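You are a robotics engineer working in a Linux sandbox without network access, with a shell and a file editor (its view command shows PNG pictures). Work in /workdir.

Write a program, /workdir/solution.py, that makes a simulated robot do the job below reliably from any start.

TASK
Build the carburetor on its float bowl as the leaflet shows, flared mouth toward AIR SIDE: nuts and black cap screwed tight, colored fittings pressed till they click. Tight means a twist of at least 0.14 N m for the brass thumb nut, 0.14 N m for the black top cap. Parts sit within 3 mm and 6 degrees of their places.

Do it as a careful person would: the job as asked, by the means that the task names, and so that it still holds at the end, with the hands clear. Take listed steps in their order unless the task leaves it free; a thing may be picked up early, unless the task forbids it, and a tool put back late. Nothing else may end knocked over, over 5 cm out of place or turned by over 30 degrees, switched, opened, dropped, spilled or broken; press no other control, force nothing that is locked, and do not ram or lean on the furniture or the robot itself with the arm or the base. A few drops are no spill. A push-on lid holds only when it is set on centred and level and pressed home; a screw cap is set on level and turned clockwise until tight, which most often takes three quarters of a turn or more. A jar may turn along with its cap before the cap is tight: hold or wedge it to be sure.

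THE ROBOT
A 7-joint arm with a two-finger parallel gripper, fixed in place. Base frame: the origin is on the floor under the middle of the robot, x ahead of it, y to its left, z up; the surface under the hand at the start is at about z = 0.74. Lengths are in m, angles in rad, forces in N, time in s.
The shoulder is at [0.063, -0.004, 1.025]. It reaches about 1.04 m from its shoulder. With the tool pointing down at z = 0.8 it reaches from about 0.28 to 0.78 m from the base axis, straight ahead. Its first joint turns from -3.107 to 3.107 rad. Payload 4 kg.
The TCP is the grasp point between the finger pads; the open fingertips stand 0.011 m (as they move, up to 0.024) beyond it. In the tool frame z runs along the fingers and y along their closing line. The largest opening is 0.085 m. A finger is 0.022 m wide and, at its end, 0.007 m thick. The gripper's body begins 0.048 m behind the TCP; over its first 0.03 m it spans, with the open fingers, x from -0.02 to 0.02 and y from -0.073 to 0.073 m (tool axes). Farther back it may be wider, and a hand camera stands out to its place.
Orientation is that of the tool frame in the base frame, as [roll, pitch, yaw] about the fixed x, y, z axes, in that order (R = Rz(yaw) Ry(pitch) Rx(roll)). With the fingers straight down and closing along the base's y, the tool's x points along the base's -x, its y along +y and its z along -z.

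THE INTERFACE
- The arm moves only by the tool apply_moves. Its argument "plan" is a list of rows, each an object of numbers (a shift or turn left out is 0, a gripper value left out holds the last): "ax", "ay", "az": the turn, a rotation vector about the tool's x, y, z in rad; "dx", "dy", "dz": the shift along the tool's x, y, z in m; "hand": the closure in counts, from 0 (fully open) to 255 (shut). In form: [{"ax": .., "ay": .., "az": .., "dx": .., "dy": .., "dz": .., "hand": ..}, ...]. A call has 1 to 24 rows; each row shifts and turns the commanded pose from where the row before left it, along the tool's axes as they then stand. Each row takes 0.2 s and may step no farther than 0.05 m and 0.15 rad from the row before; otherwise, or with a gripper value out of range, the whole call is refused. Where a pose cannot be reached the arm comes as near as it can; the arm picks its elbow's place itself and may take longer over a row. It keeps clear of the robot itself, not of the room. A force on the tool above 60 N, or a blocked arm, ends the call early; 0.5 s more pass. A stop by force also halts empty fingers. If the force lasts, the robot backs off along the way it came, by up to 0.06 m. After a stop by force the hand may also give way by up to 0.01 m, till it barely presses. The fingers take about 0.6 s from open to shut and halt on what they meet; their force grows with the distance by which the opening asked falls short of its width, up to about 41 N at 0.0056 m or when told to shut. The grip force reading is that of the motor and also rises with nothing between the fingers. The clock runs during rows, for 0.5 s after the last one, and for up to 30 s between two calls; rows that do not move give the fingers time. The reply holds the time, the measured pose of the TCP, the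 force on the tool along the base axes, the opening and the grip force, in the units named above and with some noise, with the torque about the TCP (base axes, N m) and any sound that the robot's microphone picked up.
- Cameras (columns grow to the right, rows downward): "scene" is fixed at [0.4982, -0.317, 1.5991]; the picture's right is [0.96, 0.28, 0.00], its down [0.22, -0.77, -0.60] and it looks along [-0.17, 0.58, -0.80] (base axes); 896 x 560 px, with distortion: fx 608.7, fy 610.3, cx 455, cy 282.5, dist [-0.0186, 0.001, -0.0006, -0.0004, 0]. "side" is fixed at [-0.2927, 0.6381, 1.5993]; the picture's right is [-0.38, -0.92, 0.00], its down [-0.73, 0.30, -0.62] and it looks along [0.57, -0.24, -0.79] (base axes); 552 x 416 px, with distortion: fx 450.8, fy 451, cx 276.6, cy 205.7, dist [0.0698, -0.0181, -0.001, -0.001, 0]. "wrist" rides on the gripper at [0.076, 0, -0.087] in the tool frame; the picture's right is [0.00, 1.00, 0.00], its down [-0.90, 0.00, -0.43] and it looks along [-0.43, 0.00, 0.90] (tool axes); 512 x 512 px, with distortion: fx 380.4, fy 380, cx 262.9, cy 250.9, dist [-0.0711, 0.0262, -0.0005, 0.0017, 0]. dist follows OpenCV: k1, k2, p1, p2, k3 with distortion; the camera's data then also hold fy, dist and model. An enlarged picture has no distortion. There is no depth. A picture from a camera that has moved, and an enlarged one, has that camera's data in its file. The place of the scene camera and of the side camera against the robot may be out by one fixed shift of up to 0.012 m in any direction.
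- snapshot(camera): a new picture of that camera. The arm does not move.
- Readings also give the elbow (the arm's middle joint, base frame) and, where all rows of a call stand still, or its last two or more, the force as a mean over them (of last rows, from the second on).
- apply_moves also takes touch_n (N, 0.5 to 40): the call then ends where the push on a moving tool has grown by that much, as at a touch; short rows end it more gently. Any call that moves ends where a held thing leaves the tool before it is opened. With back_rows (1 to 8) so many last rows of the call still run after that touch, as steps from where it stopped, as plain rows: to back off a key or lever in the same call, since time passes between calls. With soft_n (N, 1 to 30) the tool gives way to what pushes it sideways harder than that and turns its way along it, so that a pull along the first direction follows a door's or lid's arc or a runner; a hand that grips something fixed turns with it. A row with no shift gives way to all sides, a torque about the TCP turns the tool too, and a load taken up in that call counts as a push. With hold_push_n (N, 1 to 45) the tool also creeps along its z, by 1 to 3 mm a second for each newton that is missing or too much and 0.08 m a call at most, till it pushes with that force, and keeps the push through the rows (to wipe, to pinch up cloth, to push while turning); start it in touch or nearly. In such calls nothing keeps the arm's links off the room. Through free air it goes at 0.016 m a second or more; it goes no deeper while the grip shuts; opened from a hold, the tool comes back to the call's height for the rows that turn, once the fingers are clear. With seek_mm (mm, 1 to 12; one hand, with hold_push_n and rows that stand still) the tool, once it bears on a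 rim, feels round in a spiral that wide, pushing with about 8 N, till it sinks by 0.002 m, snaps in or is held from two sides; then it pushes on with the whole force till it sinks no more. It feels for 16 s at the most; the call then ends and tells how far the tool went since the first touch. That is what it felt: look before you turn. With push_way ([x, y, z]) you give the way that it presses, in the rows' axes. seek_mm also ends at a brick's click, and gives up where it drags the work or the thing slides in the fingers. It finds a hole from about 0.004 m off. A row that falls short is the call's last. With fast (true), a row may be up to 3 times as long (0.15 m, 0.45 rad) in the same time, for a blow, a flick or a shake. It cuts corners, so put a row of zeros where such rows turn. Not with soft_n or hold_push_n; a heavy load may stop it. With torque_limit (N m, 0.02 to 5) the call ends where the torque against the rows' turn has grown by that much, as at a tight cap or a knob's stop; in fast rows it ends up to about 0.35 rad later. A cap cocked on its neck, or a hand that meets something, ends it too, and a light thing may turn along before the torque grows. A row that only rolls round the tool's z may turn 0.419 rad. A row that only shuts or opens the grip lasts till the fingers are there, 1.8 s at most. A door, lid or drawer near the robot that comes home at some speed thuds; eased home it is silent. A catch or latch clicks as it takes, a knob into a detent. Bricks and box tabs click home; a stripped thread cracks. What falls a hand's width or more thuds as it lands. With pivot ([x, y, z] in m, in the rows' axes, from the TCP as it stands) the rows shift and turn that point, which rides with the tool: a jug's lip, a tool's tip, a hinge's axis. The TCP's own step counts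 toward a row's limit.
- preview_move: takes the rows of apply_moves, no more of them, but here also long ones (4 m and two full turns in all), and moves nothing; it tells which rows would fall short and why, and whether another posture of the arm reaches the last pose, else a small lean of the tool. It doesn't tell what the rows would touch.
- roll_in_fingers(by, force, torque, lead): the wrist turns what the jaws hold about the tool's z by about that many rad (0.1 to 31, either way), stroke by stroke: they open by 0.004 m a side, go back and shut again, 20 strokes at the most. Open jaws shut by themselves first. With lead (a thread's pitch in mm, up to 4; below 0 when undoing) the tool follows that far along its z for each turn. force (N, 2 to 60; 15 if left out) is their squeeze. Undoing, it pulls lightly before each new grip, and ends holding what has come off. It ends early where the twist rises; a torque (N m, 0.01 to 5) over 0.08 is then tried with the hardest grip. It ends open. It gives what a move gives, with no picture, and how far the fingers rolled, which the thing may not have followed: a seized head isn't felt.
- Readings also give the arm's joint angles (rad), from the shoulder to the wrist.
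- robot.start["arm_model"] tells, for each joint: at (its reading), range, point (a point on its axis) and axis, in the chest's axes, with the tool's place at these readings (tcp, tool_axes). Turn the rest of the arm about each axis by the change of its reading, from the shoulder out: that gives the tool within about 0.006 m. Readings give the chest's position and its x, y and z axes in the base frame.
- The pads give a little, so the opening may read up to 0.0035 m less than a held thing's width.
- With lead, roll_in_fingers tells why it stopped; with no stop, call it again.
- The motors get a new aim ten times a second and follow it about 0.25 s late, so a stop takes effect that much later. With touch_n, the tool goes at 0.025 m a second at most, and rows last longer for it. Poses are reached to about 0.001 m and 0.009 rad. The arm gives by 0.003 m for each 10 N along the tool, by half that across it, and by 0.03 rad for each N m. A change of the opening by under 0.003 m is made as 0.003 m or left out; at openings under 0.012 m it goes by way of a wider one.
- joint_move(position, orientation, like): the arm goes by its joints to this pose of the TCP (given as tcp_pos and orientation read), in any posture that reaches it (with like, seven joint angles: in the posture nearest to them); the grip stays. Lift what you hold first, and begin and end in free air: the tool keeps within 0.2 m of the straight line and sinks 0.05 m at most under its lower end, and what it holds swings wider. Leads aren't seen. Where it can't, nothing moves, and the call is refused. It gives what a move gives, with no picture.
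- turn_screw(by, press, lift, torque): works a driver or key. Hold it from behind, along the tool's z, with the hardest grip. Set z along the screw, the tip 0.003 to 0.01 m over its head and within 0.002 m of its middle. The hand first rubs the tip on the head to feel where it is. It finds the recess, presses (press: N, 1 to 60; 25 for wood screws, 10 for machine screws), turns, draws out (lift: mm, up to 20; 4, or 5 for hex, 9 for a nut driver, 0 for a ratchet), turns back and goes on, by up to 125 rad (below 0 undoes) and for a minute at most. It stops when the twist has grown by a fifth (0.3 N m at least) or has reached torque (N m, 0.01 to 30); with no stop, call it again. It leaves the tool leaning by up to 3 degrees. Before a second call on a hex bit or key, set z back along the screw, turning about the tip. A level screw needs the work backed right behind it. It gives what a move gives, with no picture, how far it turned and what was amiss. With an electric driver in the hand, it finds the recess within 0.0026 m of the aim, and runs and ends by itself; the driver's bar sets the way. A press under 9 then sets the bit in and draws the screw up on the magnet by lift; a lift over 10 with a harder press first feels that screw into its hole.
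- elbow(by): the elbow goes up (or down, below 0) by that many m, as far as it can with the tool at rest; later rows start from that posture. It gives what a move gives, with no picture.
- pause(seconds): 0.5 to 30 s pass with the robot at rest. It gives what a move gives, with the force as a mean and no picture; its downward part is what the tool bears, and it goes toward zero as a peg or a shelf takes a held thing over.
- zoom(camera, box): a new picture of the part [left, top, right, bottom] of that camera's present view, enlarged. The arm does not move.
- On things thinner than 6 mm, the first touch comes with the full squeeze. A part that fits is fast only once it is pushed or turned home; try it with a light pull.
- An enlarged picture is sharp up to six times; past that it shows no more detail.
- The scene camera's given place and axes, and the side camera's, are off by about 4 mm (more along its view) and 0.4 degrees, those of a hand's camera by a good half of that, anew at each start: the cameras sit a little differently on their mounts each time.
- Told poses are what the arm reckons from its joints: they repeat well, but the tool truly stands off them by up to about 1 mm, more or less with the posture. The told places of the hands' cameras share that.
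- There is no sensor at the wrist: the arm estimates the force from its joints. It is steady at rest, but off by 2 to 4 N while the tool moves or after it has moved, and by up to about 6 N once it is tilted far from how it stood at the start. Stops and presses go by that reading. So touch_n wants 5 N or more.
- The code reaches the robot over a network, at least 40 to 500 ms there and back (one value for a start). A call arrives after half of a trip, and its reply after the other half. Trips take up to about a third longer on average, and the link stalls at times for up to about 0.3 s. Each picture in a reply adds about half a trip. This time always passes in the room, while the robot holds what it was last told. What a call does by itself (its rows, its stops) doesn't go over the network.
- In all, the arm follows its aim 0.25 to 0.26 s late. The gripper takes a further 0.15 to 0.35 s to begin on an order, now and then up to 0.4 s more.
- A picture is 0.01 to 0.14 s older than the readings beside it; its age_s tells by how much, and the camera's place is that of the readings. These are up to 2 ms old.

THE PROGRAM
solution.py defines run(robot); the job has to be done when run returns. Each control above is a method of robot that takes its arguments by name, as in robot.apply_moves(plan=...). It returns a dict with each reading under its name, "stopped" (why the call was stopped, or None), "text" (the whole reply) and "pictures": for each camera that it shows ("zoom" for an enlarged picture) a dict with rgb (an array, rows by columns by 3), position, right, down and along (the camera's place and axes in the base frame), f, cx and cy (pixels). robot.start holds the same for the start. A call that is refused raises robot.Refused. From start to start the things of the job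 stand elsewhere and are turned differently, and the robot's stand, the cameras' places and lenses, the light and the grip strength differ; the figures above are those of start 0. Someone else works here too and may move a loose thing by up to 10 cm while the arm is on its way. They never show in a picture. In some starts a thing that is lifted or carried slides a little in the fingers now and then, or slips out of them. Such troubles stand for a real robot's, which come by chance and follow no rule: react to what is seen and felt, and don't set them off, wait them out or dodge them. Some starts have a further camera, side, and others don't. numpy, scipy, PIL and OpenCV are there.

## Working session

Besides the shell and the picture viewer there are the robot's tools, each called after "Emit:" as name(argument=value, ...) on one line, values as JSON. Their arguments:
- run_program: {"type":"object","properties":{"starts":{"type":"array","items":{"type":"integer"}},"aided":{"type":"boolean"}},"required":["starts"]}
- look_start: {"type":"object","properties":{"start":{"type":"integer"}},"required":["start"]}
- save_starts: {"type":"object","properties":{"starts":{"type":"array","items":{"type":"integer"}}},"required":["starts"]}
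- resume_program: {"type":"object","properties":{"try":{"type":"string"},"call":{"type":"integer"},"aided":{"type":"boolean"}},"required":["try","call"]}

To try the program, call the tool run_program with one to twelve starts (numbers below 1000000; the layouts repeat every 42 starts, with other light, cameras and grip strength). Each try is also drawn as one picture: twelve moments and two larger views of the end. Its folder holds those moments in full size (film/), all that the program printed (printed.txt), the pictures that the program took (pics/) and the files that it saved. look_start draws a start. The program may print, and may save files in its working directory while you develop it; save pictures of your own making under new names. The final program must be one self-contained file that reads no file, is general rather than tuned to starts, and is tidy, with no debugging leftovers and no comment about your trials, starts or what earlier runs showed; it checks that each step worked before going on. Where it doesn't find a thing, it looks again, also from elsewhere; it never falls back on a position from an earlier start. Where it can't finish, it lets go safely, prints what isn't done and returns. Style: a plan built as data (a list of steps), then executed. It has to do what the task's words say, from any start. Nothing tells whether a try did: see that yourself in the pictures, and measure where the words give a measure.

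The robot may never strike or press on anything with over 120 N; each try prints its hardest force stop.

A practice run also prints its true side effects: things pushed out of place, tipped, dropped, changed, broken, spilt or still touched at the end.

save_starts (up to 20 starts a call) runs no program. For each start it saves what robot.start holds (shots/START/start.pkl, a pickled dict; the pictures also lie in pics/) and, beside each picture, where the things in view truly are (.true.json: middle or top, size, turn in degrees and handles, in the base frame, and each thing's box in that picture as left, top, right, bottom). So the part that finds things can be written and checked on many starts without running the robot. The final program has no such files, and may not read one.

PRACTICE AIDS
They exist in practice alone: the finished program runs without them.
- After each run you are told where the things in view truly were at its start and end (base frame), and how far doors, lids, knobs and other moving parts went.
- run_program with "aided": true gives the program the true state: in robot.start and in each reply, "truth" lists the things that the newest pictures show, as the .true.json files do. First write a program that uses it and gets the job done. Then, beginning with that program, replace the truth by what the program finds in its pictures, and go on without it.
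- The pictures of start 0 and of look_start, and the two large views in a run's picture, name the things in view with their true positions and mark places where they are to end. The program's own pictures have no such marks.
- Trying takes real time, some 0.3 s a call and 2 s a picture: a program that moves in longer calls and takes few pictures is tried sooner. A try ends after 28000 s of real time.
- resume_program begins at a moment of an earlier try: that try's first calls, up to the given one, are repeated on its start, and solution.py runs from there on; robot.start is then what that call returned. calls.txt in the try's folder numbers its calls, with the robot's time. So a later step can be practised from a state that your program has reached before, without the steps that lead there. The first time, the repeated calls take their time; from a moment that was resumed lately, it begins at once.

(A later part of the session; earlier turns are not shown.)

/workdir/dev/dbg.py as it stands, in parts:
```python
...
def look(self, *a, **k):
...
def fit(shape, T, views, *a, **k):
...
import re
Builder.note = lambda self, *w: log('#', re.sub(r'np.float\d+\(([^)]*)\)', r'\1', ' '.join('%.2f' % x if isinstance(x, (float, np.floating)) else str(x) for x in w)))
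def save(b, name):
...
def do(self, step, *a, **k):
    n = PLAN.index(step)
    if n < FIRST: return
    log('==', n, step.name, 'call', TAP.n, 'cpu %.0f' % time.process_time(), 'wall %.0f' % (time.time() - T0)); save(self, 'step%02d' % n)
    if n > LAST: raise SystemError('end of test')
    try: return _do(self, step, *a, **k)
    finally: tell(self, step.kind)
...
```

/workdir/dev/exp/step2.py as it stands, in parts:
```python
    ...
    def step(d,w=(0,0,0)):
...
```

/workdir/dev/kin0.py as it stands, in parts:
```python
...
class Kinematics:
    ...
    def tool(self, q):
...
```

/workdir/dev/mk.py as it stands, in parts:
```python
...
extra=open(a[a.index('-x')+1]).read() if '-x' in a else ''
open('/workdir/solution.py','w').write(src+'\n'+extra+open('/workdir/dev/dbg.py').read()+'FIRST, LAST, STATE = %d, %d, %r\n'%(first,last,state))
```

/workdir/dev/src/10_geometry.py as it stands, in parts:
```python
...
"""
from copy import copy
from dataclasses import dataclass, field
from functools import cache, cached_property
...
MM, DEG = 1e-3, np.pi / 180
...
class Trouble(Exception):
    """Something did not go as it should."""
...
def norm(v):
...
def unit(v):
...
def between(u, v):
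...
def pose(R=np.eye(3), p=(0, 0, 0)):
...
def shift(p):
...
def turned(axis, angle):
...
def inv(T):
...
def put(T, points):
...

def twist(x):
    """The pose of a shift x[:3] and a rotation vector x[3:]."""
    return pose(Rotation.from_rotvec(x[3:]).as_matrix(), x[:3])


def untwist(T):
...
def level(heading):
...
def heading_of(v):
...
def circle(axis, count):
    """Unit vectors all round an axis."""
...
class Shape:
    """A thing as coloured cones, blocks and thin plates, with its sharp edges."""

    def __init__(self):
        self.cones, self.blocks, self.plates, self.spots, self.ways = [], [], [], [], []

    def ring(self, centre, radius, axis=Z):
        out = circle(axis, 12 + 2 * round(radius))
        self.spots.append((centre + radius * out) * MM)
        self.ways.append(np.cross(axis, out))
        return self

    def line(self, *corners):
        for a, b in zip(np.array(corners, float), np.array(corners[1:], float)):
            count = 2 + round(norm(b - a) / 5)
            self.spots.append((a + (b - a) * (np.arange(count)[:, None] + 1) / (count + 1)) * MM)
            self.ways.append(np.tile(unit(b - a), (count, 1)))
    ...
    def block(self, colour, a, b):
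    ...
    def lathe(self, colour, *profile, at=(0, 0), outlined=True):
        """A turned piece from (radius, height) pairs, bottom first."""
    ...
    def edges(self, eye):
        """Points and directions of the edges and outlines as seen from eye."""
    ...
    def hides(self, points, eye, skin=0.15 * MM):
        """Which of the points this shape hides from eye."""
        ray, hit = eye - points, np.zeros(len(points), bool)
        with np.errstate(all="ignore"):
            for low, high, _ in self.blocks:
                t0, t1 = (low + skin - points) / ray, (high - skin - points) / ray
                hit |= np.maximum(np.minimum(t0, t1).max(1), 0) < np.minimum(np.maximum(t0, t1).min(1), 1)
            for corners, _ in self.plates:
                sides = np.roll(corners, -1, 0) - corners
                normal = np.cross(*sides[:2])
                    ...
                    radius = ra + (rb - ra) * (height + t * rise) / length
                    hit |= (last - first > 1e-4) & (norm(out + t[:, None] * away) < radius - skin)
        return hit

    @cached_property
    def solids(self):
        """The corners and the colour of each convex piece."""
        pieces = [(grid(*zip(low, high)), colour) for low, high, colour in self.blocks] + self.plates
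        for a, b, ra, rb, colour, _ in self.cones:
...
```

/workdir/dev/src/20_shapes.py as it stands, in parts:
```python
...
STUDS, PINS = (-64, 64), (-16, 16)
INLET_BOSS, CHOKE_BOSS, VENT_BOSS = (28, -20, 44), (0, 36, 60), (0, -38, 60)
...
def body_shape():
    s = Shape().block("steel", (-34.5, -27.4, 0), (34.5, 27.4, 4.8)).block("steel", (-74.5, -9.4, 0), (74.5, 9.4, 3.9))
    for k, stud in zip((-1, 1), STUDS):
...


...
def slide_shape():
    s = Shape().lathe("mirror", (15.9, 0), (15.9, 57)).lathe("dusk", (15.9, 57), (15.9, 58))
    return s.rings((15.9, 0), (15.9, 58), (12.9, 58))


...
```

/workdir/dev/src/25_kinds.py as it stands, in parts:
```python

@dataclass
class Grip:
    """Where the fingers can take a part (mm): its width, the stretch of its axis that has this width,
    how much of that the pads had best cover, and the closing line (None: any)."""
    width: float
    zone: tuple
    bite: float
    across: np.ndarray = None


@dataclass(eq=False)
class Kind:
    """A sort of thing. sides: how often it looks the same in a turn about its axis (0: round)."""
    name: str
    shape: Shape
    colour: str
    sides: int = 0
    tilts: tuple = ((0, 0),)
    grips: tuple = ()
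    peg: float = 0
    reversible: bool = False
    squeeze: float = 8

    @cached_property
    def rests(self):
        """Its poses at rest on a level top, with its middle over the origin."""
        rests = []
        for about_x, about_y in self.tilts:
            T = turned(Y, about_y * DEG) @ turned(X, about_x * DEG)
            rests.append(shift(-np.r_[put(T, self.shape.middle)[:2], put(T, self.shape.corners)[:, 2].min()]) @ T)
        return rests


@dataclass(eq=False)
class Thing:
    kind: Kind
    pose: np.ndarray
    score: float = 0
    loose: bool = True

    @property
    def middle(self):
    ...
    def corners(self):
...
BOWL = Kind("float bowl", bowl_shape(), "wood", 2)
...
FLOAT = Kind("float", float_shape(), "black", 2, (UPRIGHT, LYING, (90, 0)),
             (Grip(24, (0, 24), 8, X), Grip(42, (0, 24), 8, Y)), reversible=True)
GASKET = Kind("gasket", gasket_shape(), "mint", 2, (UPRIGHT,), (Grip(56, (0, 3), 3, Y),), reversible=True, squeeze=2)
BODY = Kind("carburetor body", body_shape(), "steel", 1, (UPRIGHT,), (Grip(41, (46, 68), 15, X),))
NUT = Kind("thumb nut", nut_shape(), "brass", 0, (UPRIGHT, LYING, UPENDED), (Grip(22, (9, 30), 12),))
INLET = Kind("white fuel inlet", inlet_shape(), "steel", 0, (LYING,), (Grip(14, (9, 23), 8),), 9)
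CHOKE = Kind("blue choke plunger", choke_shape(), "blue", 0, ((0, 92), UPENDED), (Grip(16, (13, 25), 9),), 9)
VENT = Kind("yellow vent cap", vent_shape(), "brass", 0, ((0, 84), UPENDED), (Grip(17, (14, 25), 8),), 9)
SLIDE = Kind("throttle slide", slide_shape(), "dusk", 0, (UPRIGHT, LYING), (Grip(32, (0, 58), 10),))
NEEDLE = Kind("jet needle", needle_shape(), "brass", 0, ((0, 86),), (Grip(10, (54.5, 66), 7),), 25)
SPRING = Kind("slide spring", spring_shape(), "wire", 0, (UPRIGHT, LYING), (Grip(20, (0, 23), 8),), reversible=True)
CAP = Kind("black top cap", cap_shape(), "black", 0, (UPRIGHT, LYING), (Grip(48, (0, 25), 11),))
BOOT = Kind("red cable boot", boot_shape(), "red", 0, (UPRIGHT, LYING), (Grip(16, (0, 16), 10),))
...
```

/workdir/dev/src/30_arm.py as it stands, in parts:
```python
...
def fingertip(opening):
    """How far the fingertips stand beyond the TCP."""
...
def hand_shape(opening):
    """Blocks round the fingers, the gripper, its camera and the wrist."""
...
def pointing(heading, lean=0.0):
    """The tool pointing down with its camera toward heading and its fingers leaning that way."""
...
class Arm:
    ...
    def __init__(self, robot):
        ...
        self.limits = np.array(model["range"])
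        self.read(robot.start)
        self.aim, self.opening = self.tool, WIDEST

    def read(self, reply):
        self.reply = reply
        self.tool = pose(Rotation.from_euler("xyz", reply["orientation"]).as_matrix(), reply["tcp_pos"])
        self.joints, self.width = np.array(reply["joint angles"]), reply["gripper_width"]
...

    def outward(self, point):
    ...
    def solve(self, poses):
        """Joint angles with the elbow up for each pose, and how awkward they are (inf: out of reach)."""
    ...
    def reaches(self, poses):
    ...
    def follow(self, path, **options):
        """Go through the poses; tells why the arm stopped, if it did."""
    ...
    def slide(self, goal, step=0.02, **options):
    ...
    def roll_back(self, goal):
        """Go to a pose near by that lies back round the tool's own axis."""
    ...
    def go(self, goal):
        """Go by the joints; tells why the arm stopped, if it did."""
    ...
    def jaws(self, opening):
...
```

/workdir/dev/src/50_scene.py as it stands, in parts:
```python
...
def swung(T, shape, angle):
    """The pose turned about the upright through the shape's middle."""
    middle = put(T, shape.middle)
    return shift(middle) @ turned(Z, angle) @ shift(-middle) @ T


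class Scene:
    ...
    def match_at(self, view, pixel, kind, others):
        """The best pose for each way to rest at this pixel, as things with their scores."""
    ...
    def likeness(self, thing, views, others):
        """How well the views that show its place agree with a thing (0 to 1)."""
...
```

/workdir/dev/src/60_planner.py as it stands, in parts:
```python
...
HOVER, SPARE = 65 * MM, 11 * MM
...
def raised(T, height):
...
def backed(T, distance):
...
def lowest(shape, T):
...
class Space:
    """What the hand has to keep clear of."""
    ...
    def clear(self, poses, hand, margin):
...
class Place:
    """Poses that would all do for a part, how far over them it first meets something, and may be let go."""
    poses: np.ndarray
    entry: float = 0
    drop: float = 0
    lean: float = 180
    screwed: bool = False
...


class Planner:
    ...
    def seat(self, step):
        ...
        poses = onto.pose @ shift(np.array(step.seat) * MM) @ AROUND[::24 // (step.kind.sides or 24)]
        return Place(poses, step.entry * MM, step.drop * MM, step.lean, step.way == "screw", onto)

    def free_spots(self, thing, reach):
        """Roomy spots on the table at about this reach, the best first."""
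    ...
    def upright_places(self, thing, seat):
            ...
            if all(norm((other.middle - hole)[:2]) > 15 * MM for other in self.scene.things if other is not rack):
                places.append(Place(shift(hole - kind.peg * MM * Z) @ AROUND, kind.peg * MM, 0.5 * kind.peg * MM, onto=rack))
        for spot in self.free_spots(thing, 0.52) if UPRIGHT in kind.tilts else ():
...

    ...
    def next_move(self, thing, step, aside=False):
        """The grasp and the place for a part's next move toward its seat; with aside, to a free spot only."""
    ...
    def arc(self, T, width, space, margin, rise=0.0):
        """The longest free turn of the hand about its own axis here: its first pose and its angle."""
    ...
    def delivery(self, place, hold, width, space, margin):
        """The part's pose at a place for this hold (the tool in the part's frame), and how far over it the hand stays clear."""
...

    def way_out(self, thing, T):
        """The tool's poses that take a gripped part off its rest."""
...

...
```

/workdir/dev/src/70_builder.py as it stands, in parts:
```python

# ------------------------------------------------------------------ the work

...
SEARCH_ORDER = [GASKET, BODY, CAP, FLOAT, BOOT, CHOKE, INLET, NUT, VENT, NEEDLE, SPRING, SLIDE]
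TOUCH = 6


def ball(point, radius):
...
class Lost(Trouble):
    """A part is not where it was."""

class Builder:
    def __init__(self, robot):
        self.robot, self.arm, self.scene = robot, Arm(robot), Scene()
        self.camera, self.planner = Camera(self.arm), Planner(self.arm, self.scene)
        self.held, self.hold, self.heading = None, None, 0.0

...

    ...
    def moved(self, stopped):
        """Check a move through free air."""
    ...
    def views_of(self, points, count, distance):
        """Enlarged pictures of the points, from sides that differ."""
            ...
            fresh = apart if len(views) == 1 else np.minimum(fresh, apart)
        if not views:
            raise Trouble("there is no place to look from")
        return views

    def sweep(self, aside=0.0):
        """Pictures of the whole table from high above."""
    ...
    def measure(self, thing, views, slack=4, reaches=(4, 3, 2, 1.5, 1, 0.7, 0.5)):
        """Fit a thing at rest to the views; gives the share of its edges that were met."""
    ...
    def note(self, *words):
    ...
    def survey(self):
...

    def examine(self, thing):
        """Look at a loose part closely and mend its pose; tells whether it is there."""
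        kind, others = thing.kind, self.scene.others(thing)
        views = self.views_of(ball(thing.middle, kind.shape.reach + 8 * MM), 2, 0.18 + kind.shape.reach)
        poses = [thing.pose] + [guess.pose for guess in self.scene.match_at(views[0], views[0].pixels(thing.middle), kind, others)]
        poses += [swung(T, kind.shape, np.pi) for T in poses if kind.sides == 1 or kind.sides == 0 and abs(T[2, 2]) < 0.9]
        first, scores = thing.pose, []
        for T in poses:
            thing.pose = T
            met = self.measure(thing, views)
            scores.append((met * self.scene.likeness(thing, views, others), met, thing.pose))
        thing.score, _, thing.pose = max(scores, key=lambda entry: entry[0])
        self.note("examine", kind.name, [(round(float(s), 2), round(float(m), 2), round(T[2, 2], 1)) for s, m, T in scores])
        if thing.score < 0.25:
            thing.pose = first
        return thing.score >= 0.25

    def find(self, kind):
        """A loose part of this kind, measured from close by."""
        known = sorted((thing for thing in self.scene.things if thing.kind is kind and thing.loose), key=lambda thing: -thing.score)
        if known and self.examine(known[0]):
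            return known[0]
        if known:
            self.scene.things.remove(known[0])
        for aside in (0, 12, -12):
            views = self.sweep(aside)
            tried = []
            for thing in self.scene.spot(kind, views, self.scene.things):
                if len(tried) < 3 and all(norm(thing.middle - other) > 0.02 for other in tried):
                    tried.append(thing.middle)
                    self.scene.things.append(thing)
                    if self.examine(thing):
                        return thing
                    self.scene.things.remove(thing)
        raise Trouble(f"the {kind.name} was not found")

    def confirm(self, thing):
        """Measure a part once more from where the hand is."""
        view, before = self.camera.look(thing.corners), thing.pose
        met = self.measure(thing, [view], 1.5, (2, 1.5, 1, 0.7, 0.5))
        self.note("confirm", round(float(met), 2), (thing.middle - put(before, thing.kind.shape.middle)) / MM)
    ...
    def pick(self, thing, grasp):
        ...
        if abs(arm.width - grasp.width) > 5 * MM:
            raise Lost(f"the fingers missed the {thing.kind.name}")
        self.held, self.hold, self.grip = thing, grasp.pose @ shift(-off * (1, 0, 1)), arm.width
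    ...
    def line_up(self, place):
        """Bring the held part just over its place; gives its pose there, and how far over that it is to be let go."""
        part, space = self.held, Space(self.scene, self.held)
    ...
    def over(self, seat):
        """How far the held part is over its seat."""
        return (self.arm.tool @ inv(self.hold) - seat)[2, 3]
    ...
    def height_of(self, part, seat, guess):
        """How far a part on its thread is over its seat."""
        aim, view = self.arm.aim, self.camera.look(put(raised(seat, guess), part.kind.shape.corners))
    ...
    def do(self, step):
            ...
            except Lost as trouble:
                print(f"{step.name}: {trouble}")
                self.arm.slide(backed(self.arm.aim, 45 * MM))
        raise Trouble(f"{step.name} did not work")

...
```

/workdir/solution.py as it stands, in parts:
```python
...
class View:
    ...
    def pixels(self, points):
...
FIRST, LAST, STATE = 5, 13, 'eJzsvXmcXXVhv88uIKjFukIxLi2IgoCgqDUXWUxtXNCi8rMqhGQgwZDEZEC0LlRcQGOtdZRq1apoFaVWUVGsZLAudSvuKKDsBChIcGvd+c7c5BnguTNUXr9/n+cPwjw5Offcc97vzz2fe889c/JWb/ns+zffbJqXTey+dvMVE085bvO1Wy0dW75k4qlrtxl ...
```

View /workdir/dev/a.png

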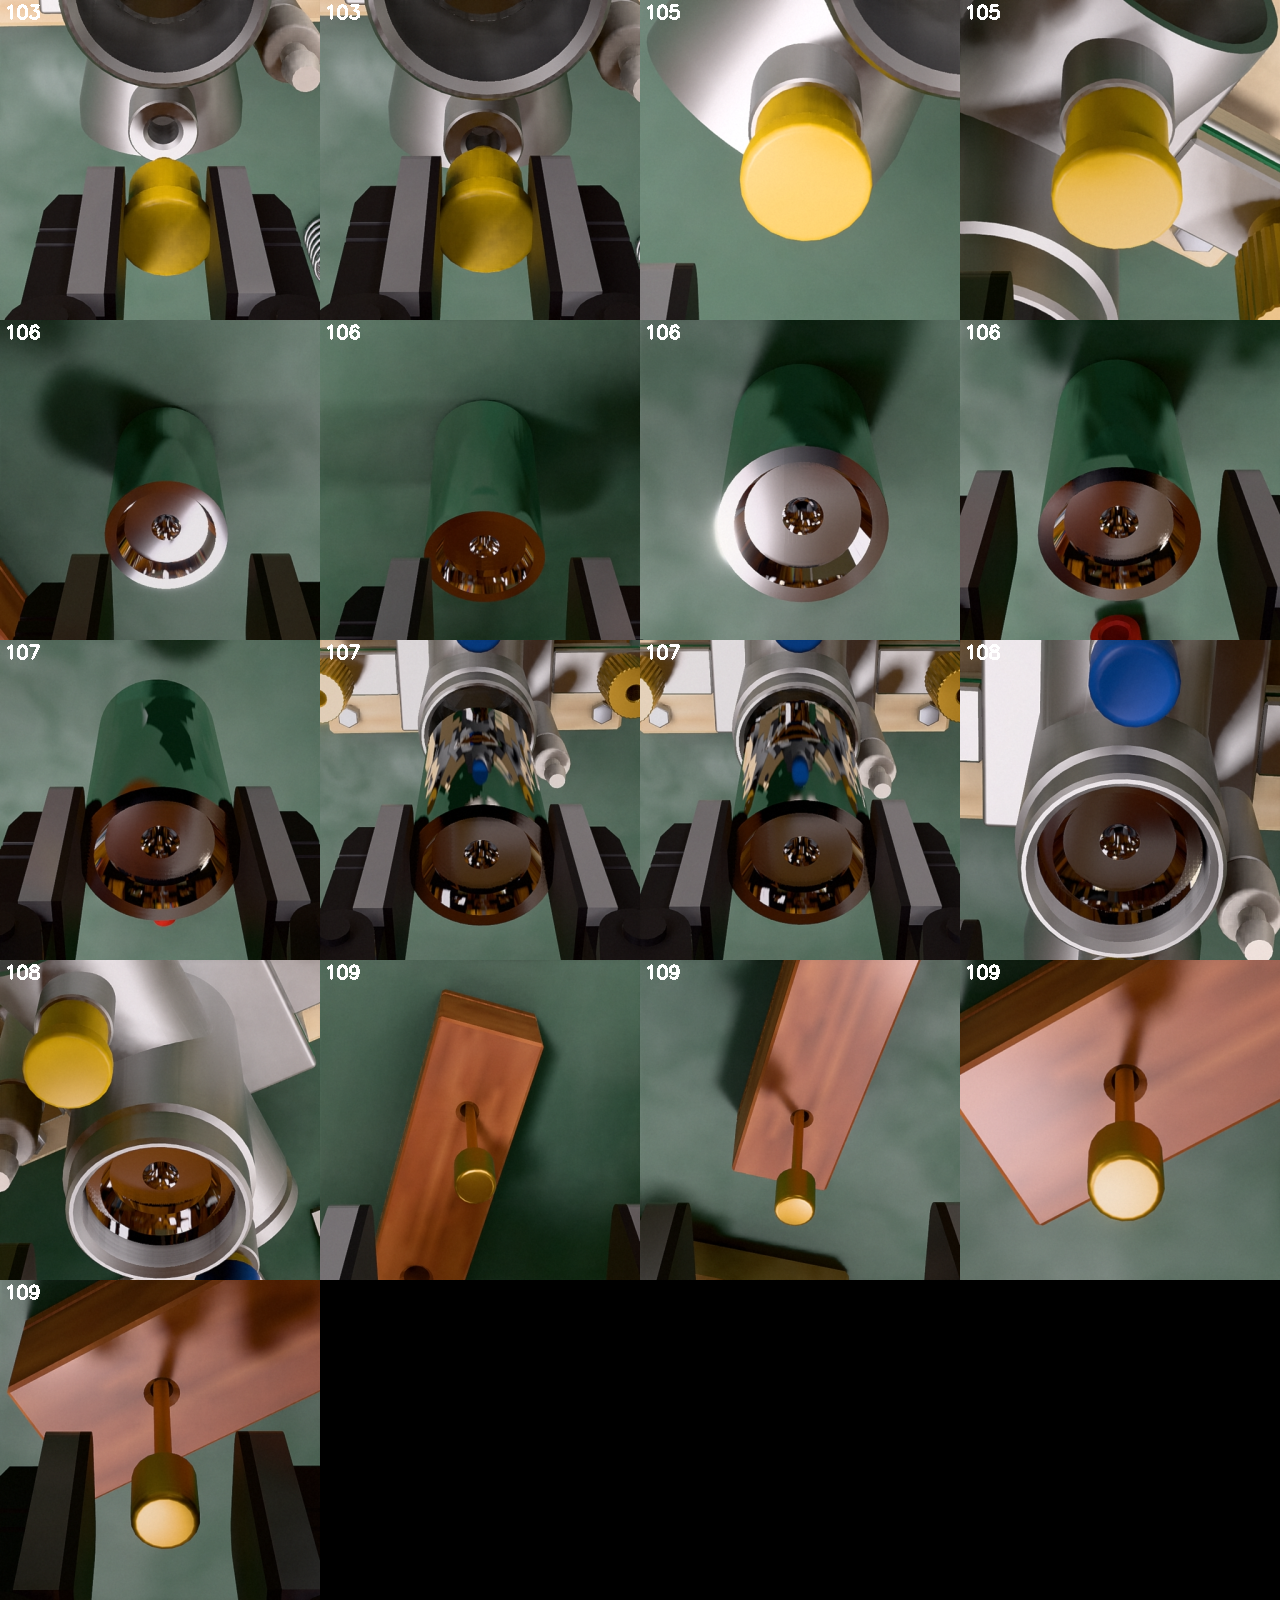

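```bash
cd /workdir && python3 - <<'EOF'
p='dev/src/10_geometry.py'; s=open(p).read()
s=s.replace('''    """A thing as coloured cones, blocks and thin plates, with its sharp edges."""

    def __init__(self):
        self.cones, self.blocks, self.plates, self.spots, self.ways = [], [], [], [], []
''','''    """A thing as coloured cones, blocks and thin plates, with its sharp edges.

    bore: the radius and the height of an opening down its axis, through which one can look in.
    """

    def __init__(self, bore=None):
        self.cones, self.blocks, self.plates, self.spots, self.ways, self.bore = [], [], [], [], [], bore
''')
s=s.replace('''radius - skin)
        return hit
''','''radius - skin)
            if self.bore:
                radius, top = np.array(self.bore) * MM
                rim = points + ray * (top - points[:, 2:]) / ray[:, 2:]
                hit = np.where(norm(points[:, :2]) < radius, (points[:, 2] < top - skin) & (norm(rim[:, :2]) > radius + skin), hit)
        return hit
''')
s=s.replace('''def twist(x):''','''def about(point, axis, angle):
    """The turn about an axis through a point."""
    return shift(point) @ turned(axis, angle) @ shift(-point)


def twist(x):''')
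s=s.replace('''    @cached_property
    def reach(self):''','''    @cached_property
    def top(self):
        return self.corners[:, 2].max()

    @cached_property
    def reach(self):''')
open(p,'w').write(s)

p='dev/src/20_shapes.py'; s=open(p).read()
s=s.replace('s = Shape().block("steel", (-34.5, -27.4, 0)','s = Shape((17.86, 78)).block("steel", (-34.5, -27.4, 0)')
s=s.replace('s = Shape().lathe("mirror"','s = Shape((12.9, 58)).lathe("mirror"').replace("(15.9, 58), (12.9, 58))","(15.9, 58), (12.9, 58), (12.9, 52.5), (3.5, 52.5))")
open(p,'w').write(s)

p='dev/src/50_scene.py'; s=open(p).read()
s=s.replace('''    middle = put(T, shape.middle)
    return shift(middle) @ turned(Z, angle) @ shift(-middle) @ T''','''    return about(put(T, shape.middle), Z, angle) @ T''')
open(p,'w').write(s)

p='dev/src/25_kinds.py'; s=open(p).read()
a=s.index('@dataclass\nclass Step:')
s=s[:a]+'''@dataclass
class Step:
    """One step of the leaflet. Lengths are in mm.

    seat: the part's place on the thing that it goes onto. entry: how far over its seat it first meets that thing.
    stop: how far over its seat it comes to rest until it is pressed or screwed. drop: how far over its seat
    it may be let go. lean: how far the hand may lean (degrees). pitch: of its thread.
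    """
    name: str
    way: str
    kind: Kind
    onto: Kind
    seat: tuple
    entry: float
    stop: float = 0
    drop: float = 0
    lean: float = 30
    pitch: float = 0


def in_boss(boss):
    return *boss[:2], boss[2] - 9


PLAN = [
    Step("first float on its pin", "set", FLOAT, BOWL, (PINS[0], 0, 24), entry=28, drop=20),
    Step("second float on its pin", "set", FLOAT, BOWL, (PINS[1], 0, 24), entry=28, drop=20),
    Step("gasket over the studs", "set", GASKET, BOWL, (0, 0, 52), entry=22, drop=5),
    Step("body over the studs", "set", BODY, BOWL, (0, 0, 55), entry=19),
    Step("first thumb nut", "screw", NUT, BOWL, (STUDS[0], 0, 59), entry=15, stop=6, lean=0, pitch=1),
    Step("second thumb nut", "screw", NUT, BOWL, (STUDS[1], 0, 59), entry=15, stop=6, lean=0, pitch=1),
    Step("white inlet in the side boss", "press", INLET, BODY, in_boss(INLET_BOSS), entry=9, stop=1, drop=4, lean=45),
    Step("blue choke in the rear boss", "press", CHOKE, BODY, in_boss(CHOKE_BOSS), entry=9, stop=1, drop=4, lean=45),
    Step("yellow vent in the front boss", "press", VENT, BODY, in_boss(VENT_BOSS), entry=9, stop=1, drop=4, lean=45),
    Step("slide in the tower", "set", SLIDE, BODY, (0, 0, 12), entry=66, drop=30),
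    Step("needle in the slide", "set", NEEDLE, BODY, (0, 0, 10), entry=60, drop=30),
    Step("spring in the slide", "set", SPRING, BODY, (0, 0, 64.5), entry=14, drop=8),
    Step("black cap on the tower", "screw", CAP, BODY, (0, 0, 68), entry=10, stop=6, lean=0, pitch=2),
    Step("red boot on the cap", "press", BOOT, CAP, (0, 0, 25), entry=11, stop=3, drop=4, lean=60),
]
'''
open(p,'w').write(s)

p='dev/src/30_arm.py'; s=open(p).read()
s=s.replace("        self.read(robot.start)\n","        self.sounds = []\n        self.read(robot.start)\n").replace("        self.reply = reply\n","        self.sounds += filter(None, [reply.get(\"heard\")])\n")
open(p,'w').write(s)

p='dev/src/60_planner.py'; s=open(p).read()
s=s.replace('''    """Poses that would all do for a part, how far over them it first meets something, and may be let go."""
    poses: np.ndarray
    entry: float = 0
    drop: float = 0
''','''    """Poses that would all do for a part; the rest is as in Step, but in m."""
    poses: np.ndarray
    entry: float = 0
    stop: float = 0
    drop: float = 0
''').replace("step.entry * MM, step.drop * MM,","step.entry * MM, step.stop * MM, step.drop * MM,").replace("kind.peg * MM, 0.5 * kind.peg * MM, onto=rack","kind.peg * MM, drop=0.5 * kind.peg * MM, onto=rack")
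s=s.replace('''    def way_out(self''','''    def fingertips_on(self, part):
        """The tool's pose at which the shut fingers stand on top of a part, with most room round them."""
        space, top = Space(self.scene, part), put(part.pose, part.kind.shape.top * Z)
        tools = np.array([pose(pointing(heading), top + fingertip(0) * Z) @ shift(aside * MM * Y)
                          for heading, aside in product(np.arange(0, 360, 15) * DEG, (-3, 3))])
        room = np.array([space.gap(raised(T, -2 * MM), hand_shape(0), 6 * MM) for T in tools])
        cost = self.arm.solve(tools)[1] + 0.1 * between(tools[:, :3, 0], self.arm.tool[:3, 0]) - room / MM
        return tools[cost.argmin()]

    def way_out(self''')
open(p,'w').write(s)

s=open('dev/src/70_builder.py').read()
head=s[:s.index('    def examine(self')]
open('dev/src/70_finder.py','w').write(head.replace("# ------------------------------------------------------------------ the work","# ------------------------------------------------------------ finding things").replace("class Builder:\n",'class Finder:\n    """Moves the hand about and keeps the scene up to date."""\n\n').replace("TOUCH = 6\n","").replace("self.held, self.hold, self.heading = None, None, 0.0","self.held, self.hold, self.grip, self.heading = None, None, 0.0, 0.0")+'''    def examine(self, thing):
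        """Look at a loose part closely and mend its pose; tells whether it is there."""
        kind, others = thing.kind, self.scene.others(thing)
        views = self.views_of(ball(thing.middle, kind.shape.reach + 8 * MM), 2, 0.18 + kind.shape.reach)
        if not views:
            return False
        poses = [thing.pose] + [guess.pose for guess in self.scene.match_at(views[0], views[0].pixels(thing.middle), kind, others)]
        poses += [swung(T, kind.shape, np.pi) for T in poses if kind.sides == 1 or kind.sides == 0 and abs(T[2, 2]) < 0.9]
        first, scores = thing.pose, []
        for T in poses:
            thing.pose = T
            met = self.measure(thing, views)
            scores.append((met * self.scene.likeness(thing, views, others), met, thing.pose))
        thing.score, _, thing.pose = max(scores, key=lambda entry: entry[0])
        self.note("examine", kind.name, [(round(float(s), 2), round(float(m), 2), round(T[2, 2], 1)) for s, m, T in scores])
        if thing.score < 0.3:
            thing.pose = first
        return thing.score >= 0.3

    def search(self, kind, views, tried):
        """Examine the likeliest places of a part in these views, but for those already tried."""
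        scene, chances = self.scene, 2
        for thing in scene.spot(kind, views, scene.things):
            if chances and thing.score > 0.15 and all(norm(thing.middle - place) > 0.015 for place in tried):
                chances -= 1
                tried.append(thing.middle)
                scene.things.append(thing)
                if self.examine(thing):
                    scene.clutter = scene.clutter[norm((scene.clutter - thing.middle)[:, :2]) > kind.shape.reach + 0.02]
                    return thing
                scene.things.remove(thing)
        return None

    def find(self, kind):
        """A loose part of this kind, measured from close by."""
        known = max((thing for thing in self.scene.things if thing.kind is kind and thing.loose), key=lambda thing: thing.score, default=None)
        if known:
            if self.examine(known):
                return known
            self.scene.things.remove(known)
            below = np.r_[known.middle[:2], self.scene.table]
            if thing := self.search(kind, self.views_of(ball(below, 0.15), 2, 0.33), []):
                return thing
        tried = []
        for aside in (0, 12, -12):
            if thing := self.search(kind, self.sweep(aside), tried):
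                return thing
        raise Trouble(f"the {kind.name} was not found")

    def confirm(self, thing):
        """Measure a part once more from where the hand is."""
        view, before = self.camera.look(thing.corners), thing.pose
        met = self.measure(thing, [view], 1.5, (2, 1.5, 1, 0.7, 0.5))
        self.note("confirm", round(float(met), 2), (thing.middle - put(before, thing.kind.shape.middle)) / MM)
        if met < 0.4:
            thing.pose = before
            raise Lost(f"the {thing.kind.name} is no longer at its place")
''')
s=open('dev/src/70_finder.py').read()
s=s.replace('''        if not views:
            raise Trouble("there is no place to look from")
''','')
open('dev/src/70_finder.py','w').write(s)
import os; os.remove('dev/src/70_builder.py')
EOF
cat > dev/src/80_builder.py <<'EOF'


# ------------------------------------------------------------------ the work

TOUCH, HARDEST_PRESS, TIGHT = 6, 50, 0.14
FEELING_ROUND = np.vstack([np.zeros((2, 3)), 1.2 * MM * circle(Z, 5), 2.4 * MM * circle(Z, 8)])


class Builder(Finder):
    """Carries out the steps of the plan."""

    def measure_hold(self, view):
        """Measure how the held part sits in the fingers, in which it may have slid down or swung."""
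        part, across = self.held, view.tool[:3, 1]
        down = unit(across[2] * across - Z)
        axes, pads = np.c_[np.cross(across, down), across, down], put(view.tool, (fingertip(self.grip) - 5 * MM) * Z)
        expected = view.tool @ inv(self.gripped)
        part.pose, met = fit(part.kind.shape, expected, [view], (0.6, 0.5, 2, 0.5, 3, 0.5), axes)
        for slid, angle in product((0, 3, 7, 12), (0, -8, 8, -20, 20)) if met < 0.75 else ():
            guess = shift(slid * MM * down) @ about(pads, across, angle * DEG) @ expected
            T, share = fit(part.kind.shape, guess, [view], (1.5, 0.5, 3, 1, 6, 1), axes)
            if share > met + 0.1:
                part.pose, met = T, share
        self.hold = inv(part.pose) @ view.tool
        change = untwist(inv(expected) @ part.pose)
        self.note("hold", round(float(met), 2), untwist(inv(view.tool) @ part.pose @ self.gripped) / np.repeat((MM, DEG), 3))
        if norm(change[:3]) > 2 * MM or norm(change[3:]) > 3 * DEG:
            self.gripped = self.hold

    def pick(self, thing, grasp):
        arm = self.arm
        arm.jaws(grasp.width + SPARE)
        self.travel(backed(thing.pose @ grasp.pose, HOVER))
        self.confirm(thing)
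        self.moved(arm.slide(backed(thing.pose @ grasp.pose, 0.6 * HOVER)))
        for _ in range(2):
            if not arm.slide(thing.pose @ grasp.pose, 3 * MM, touch_n=TOUCH):
                break
        self.confirm(thing)
        off = put(inv(arm.tool), thing.middle) - put(inv(grasp.pose), thing.kind.shape.middle)
        self.note("off", off / MM)
        if norm(off) > 4 * MM:
            raise Lost(f"the fingers did not get round the {thing.kind.name}")
        arm.jaws(grasp.width - thing.kind.squeeze * MM)
        if abs(arm.width - grasp.width) > 5 * MM:
            arm.jaws(grasp.width + SPARE)
            raise Lost(f"the fingers missed the {thing.kind.name}")
        self.held, self.grip = thing, arm.width
        self.hold = self.gripped = shift(grasp.pose[:3, :3] @ (off * (-1, 0, -1))) @ grasp.pose
        for T in self.planner.way_out(thing, arm.aim):
            self.moved(arm.slide(T, 6 * MM))
        self.measure_hold(self.camera.look(thing.corners))

    def line_up(self, place):
        """Bring the held part just over its place; gives its pose there, and how far over that it is to be let go."""
        part, space = self.held, Space(self.scene, self.held)
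        ways = (self.planner.delivery(place, self.hold, self.grip, space, margin) for margin in (2 * MM, 0.8 * MM, 0))
        seat, height = next(filter(None, ways), (None, None))
        if seat is None:
            raise Trouble(f"there is no room to put the {part.kind.name} in its place")
        self.travel(raised(seat @ self.hold, place.entry + 15 * MM))
        for gap in (4 * MM, 2 * MM):
            view = self.camera.look(np.vstack([part.corners, ball(seat[:3, 3] + place.entry * Z, 30 * MM)]))
            self.measure_hold(view)
            if place.onto:
                before = place.onto.pose
                met = self.measure(place.onto, [view], 0.6, (1.5, 1, 0.7, 0.5))
                seat = place.onto.pose @ inv(before) @ seat
                self.note("onto", round(float(met), 2), (seat - before @ inv(place.onto.pose) @ seat)[:3, 3] / MM)
            self.moved(self.arm.slide(raised(seat @ self.hold, place.entry + gap), 5 * MM))
        return seat, height

    def over(self, seat):
        """How far the held part is over its seat."""
        return (self.arm.tool @ inv(self.hold) - seat)[2, 3]

    def lower(self, place):
        """Bring the held part down into its place, feeling round for it if it catches; gives its pose there."""
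        arm = self.arm
        seat, height = self.line_up(place)
        for aside in FEELING_ROUND:
            self.moved(arm.slide(shift(aside) @ raised(seat @ self.hold, self.over(seat))) if aside.any() else None)
            for _ in range(2):
                arm.slide(shift(aside) @ raised(seat @ self.hold, height or -2 * MM), 1.5 * MM, touch_n=TOUCH)
                self.moved(None)
                self.note("over", self.over(seat) / MM)
                if self.over(seat) < max(height, place.stop) + 2.5 * MM:
                    return seat
            self.moved(arm.slide(raised(arm.aim, 4 * MM)))
            self.measure_hold(self.camera.look(self.held.corners))
            self.moved(arm.slide(raised(seat @ self.hold, self.over(seat))))
        raise Trouble(f"the {self.held.kind.name} does not go into its place")

    def let_go(self, T):
        arm, part = self.arm, self.held
        arm.jaws(self.grip + 8 * MM)
        part.pose, part.score, self.held = T, 1, None
        self.moved(arm.slide(backed(arm.aim, 45 * MM), 8 * MM))

    def set_aside(self):
        """Put the held part down on a free spot of the table, as it hangs in the fingers."""
        arm, part = self.arm, self.held
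        self.moved(arm.slide(raised(arm.aim, 0.06)))
        for spot in self.planner.free_spots(part, 0.55):
            T = about(arm.shoulder, Z, arm.outward(spot) - arm.outward(part.middle)) @ arm.aim
            T = shift((spot - put(T @ inv(self.hold), part.kind.shape.middle)) * (1, 1, 0)) @ T
            T = raised(T, self.scene.table + MM - min(lowest(part.kind.shape, T @ inv(self.hold)), lowest(hand_shape(self.grip), T)))
            if arm.reaches([T, raised(T, 0.05)]).all():
                self.travel(raised(T, 0.05))
                arm.slide(T, 2 * MM, touch_n=TOUCH)
                break
        self.let_go(arm.tool @ inv(self.hold))

    def press(self, part):
        """Push a fitting home with the tips of the shut fingers, harder and harder till it clicks."""
        arm = self.arm
        arm.jaws(0)
        T = self.planner.fingertips_on(part)
        self.travel(raised(T, 15 * MM))
        idle = arm.force
        arm.slide(raised(T, -3 * MM), 1.5 * MM, touch_n=TOUCH)
        for _ in range(14):
            push = arm.force - idle
            self.note("pressed", (arm.tool - T)[:3, 3] / MM, push, arm.sounds)
            if self.clicked() or push[2] > HARDEST_PRESS or (T - arm.tool)[2, 3] > 5 * MM:
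                break
            if arm.follow([shift((*0.2 * MM * push[:2], -2.5 * MM)) @ arm.aim]):
                break
        self.moved(arm.slide(raised(T, 45 * MM), 10 * MM))
        return self.clicked() or push[2] > HARDEST_PRESS

    def clicked(self):
        return any(word in str(self.arm.sounds) for word in ("snap", "click"))

    def height_of(self, part, seat, guess):
        """How far a part on its thread is over its seat."""
        aim, view = self.arm.aim, self.camera.look(put(raised(seat, guess), part.kind.shape.corners))
        fits = [fit(part.kind.shape, raised(seat, guess + off * MM), [view], (0.3, 0.3, 3, 0.3, 0.3, 0), screens=self.screens(part))
                for off in (0, 3, -3)]
        T, met = max(fits, key=lambda pair: pair[1])
        self.arm.aim = aim
        self.note("height", met, (T - seat)[:3, 3] / MM)
        return (T - seat)[2, 3]

    def twists(self):
        """Turn on by small steps; gives the torques against that, the greatest first."""
        felt = []
        for _ in range(6):
            self.arm.follow([self.arm.aim @ turned(Z, 0.7 * DEG)])
            felt.append(self.arm.torque[2])
        self.note("felt", np.array(felt) * 100)
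        return sorted(felt, reverse=True)

    def screw(self, seat, pitch):
        """Turn the held part home, stroke by stroke, till the twist is felt twice; tells whether it was."""
        arm, part, hold = self.arm, self.held, self.hold
        angle = self.planner.arc(seat @ hold, self.grip, Space(self.scene, part), 2 * MM)[1] - 5 * DEG
        travel = pitch * angle / (2 * np.pi)
        first = height = self.over(seat)
        idle, felt = None, []
        for stroke in range(int(2 * first / travel) + 16):
            start = raised(seat, max(height - travel - 1.5 * MM * (height > first - MM), -MM))
            turns = np.linspace(0, angle, 2 + int(angle / (0.3 if stroke else 0.14)))
            stopped = arm.follow([start @ turned(Z, -turn) @ hold for turn in turns], torque_limit=0.4)
            height -= travel
            if idle is not None:
                felt.append(np.mean(self.twists()[:3]) - idle)
                self.note("twist", felt[-1])
                if sum(torque > TIGHT + 0.01 for torque in felt) == 2 or len(felt) == 12:
                    break
            arm.jaws(self.grip + 7 * MM)
            if stopped or stroke % 3 == 0 or height < MM:
                height = self.height_of(part, seat, height)
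            if idle is None and height < 0.7 * MM + travel:
                idle = np.mean(self.twists())
            hold = pose(pointing(heading_of(hold[:3, 0])), hold[2, 3] * Z)
            arm.roll_back(raised(seat, height) @ hold)
            arm.jaws(0)
        return max(felt, default=0) > TIGHT

    def seated(self, part, seat):
        """Look whether a part sits in its place; if it is near by instead, mend its pose."""
        kind, views = part.kind, [self.camera.look(part.corners)]
        for more in (2 * (kind is BODY), 2):
            views += self.views_of(part.corners, more, 0.18 + kind.shape.reach) if more else []
            play = 0.7 if len(views) == 1 else 2
            fits = [fit(kind.shape, raised(seat, height * MM), views, (play, play, 3, 2 * play, 2 * play, 3 * bool(kind.sides)),
                        screens=self.screens(part)) + (height,) for height in (0, 4, 8, 14, 20)]
            T, met, _ = max(fits, key=lambda entry: entry[1] - 0.005 * entry[2])
            off = untwist(inv(seat) @ T)
            self.note("check", round(float(met), 2), off / np.repeat((MM, DEG), 3))
            if met > 0.5 and norm(off[:3]) < 2.5 * MM and norm(off[3:]) < 5 * DEG:
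                part.pose = T if kind is BODY else seat
                return True
        part.pose = T
        return False

    def mount(self, step, place):
        """Put the held part in its place and fasten it; tells whether it then sits there."""
        part, fast = self.held, True
        self.arm.sounds.clear()
        seat = self.lower(place)
        if step.way == "screw":
            fast = self.screw(seat, step.pitch * MM)
        self.let_go(seat)
        if step.way == "press":
            fast = self.clicked() or self.press(part) or self.press(part)
        part.loose = not self.seated(part, seat)
        if not fast and not part.loose:
            print(f"Not sure that this is fast: {step.name}")
        return not part.loose

    def do(self, step):
        """Bring a part to its seat, by way of other places if it has to be taken anew; after trouble, begin again."""
        part, troubles = None, 0
        for _ in range(12):
            try:
                part = part or self.find(step.kind)
                move = self.planner.next_move(part, step)
                if not move:
                    raise Trouble(f"there is no room to take the {step.kind.name}")
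                grasp, place = move
                self.note("grasp", grasp.key)
                self.pick(part, grasp)
                if not place.onto or place.onto.kind is not step.onto:
                    self.let_go(self.lower(place))
                elif self.mount(step, place):
                    return
                else:
                    raise Trouble(f"the {step.kind.name} does not sit in its place")
            except Trouble as trouble:
                print(f"{step.name}: {trouble}")
                self.note("trouble", trouble)
                part, troubles = None, troubles + 1
                if troubles == 5:
                    break
                self.free_hand()
        raise Trouble(f"{step.name} did not work")

    def free_hand(self):
        """Put down what the hand holds, and draw it back."""
        with suppress(Trouble):
            if self.held:
                self.set_aside()
        self.arm.slide(backed(self.arm.aim, 45 * MM), 10 * MM)

    def stand_clear(self):
        self.free_hand()
        with suppress(Trouble):
            self.travel(pose(pointing(self.heading), 0.42 * level(self.heading) + (self.scene.table + 0.33) * Z))


def run(robot):
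    builder, left = Builder(robot), list(PLAN)
    try:
        builder.survey()
        while left:
            builder.do(left[0])
            print(f"Done: {left.pop(0).name}")
    except (Trouble, robot.Refused) as trouble:
        print(f"Stopped: {trouble}. Not done: {'; '.join(step.name for step in left)}.")
    builder.stand_clear()
EOF
sed -i 's/^from copy import copy$/from contextlib import suppress\nfrom copy import copy/; s/^from dataclasses import dataclass, field$/from dataclasses import dataclass/' dev/src/10_geometry.py
python3 - <<'EOF'
p='/workdir/dev/dbg.py'; s=open(p).read()
s=s.replace("    if n < FIRST: return\n","    if n < FIRST or n in SKIP: return\n").replace("Builder.note =","Finder.note =")
open(p,'w').write(s)
p='/workdir/dev/mk.py'; s=open(p).read()
s=s.replace("+'FIRST, LAST","+'SKIP = [%s]\\n'%(a[a.index('-s')+1] if '-s' in a else '')+'FIRST, LAST")
open(p,'w').write(s)
EOF
python3 dev/mk.py -r 013 4 -s 4,5,8 && python3 -m pyflakes solution.py 2>/dev/null | head; python3 -c "import ast;ast.parse(open('solution.py').read())"
```

```text
/workdir/runs/013_start0 call 154
```

Emit:
resume_program(try="013_start0", call=154, aided=true)

```text
start 0: the program ran to its end; ended at 1589 s after 702 calls; force stops 0; side effects: none; picture: runs/023_start0/film.png
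truly, at the start (base frame, m): black float middle [0.199, 0.536, 0.752], turned -26.0 degrees; black float middle [0.05, 0.708, 0.752], turned -46.0 degrees; green bowl gasket middle [0.071, 0.537, 0.755], turned -45.0 degrees; carburetor body middle [0.216, 0.371, 0.779], turned -81.0 degrees; throttle slide middle [0.566, 0.161, 0.769], turned 58.0 degrees; brass jet needle middle [0.553, 0.298, 0.778], turned -45.0 degrees; slide spring middle [0.381, 0.256, 0.752], turned 115.0 degrees; brass thumb nut middle [0.269, 0.567, 0.751], turned 107.0 degrees; brass thumb nut middle [0.182, 0.668, 0.751], turned -107.0 degrees; black top cap middle [0.617, 0.038, 0.758], turned -176.0 degrees; red cable boot middle [0.482, 0.135, 0.748], turned -155.0 degrees; blue choke plunger middle [0.341, 0.217, 0.748], turned -100.0 degrees; yellow vent cap middle [0.636, 0.212, 0.773], turned -45.0 degrees; white fuel inlet middle [0.679, 0.17, 0.779], turned -45.0 degrees
truly, at the end (base frame, m): green bowl gasket middle [0.435, 0.414, 0.793], turned -45.0 degrees; carburetor body middle [0.434, 0.413, 0.834], turned -45.0 degrees; throttle slide middle [0.435, 0.414, 0.836], turned 87.0 degrees; slide spring middle [0.435, 0.413, 0.872], turned 115.0 degrees; brass thumb nut middle [0.269, 0.567, 0.751], turned 107.0 degrees; brass thumb nut middle [0.182, 0.668, 0.751], turned -107.0 degrees; black top cap middle [0.435, 0.414, 0.882], turned 31.0 degrees; red cable boot middle [0.438, 0.408, 0.907], turned -125.0 degrees; blue choke plunger middle [0.461, 0.44, 0.86], turned -85.0 degrees; yellow vent cap middle [0.636, 0.212, 0.773], turned -45.0 degrees; white fuel inlet middle [0.441, 0.38, 0.848], turned 42.0 degrees
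Done: first float on its pin
Done: second float on its pin
Done: gasket over the studs
Done: body over the studs
Done: first thumb nut
Done: second thumb nut
Done: white inlet in the side boss
Not sure that this is fast: blue choke in the rear boss
Done: blue choke in the rear boss
Done: yellow vent in the front boss
Done: slide in the tower
Done: needle in the slide
Done: spring in the slide
Done: black cap on the tower
red boot on the cap: the red cable boot does not go into its place
red boot on the cap: the red cable boot was not found
red boot on the cap: the red cable boot was not found
red boot on the cap: the red cable boot was not found
red boot on the cap: the red cable boot was not found
Stopped: red boot on the cap did not work. Not done: red boot on the cap.
```

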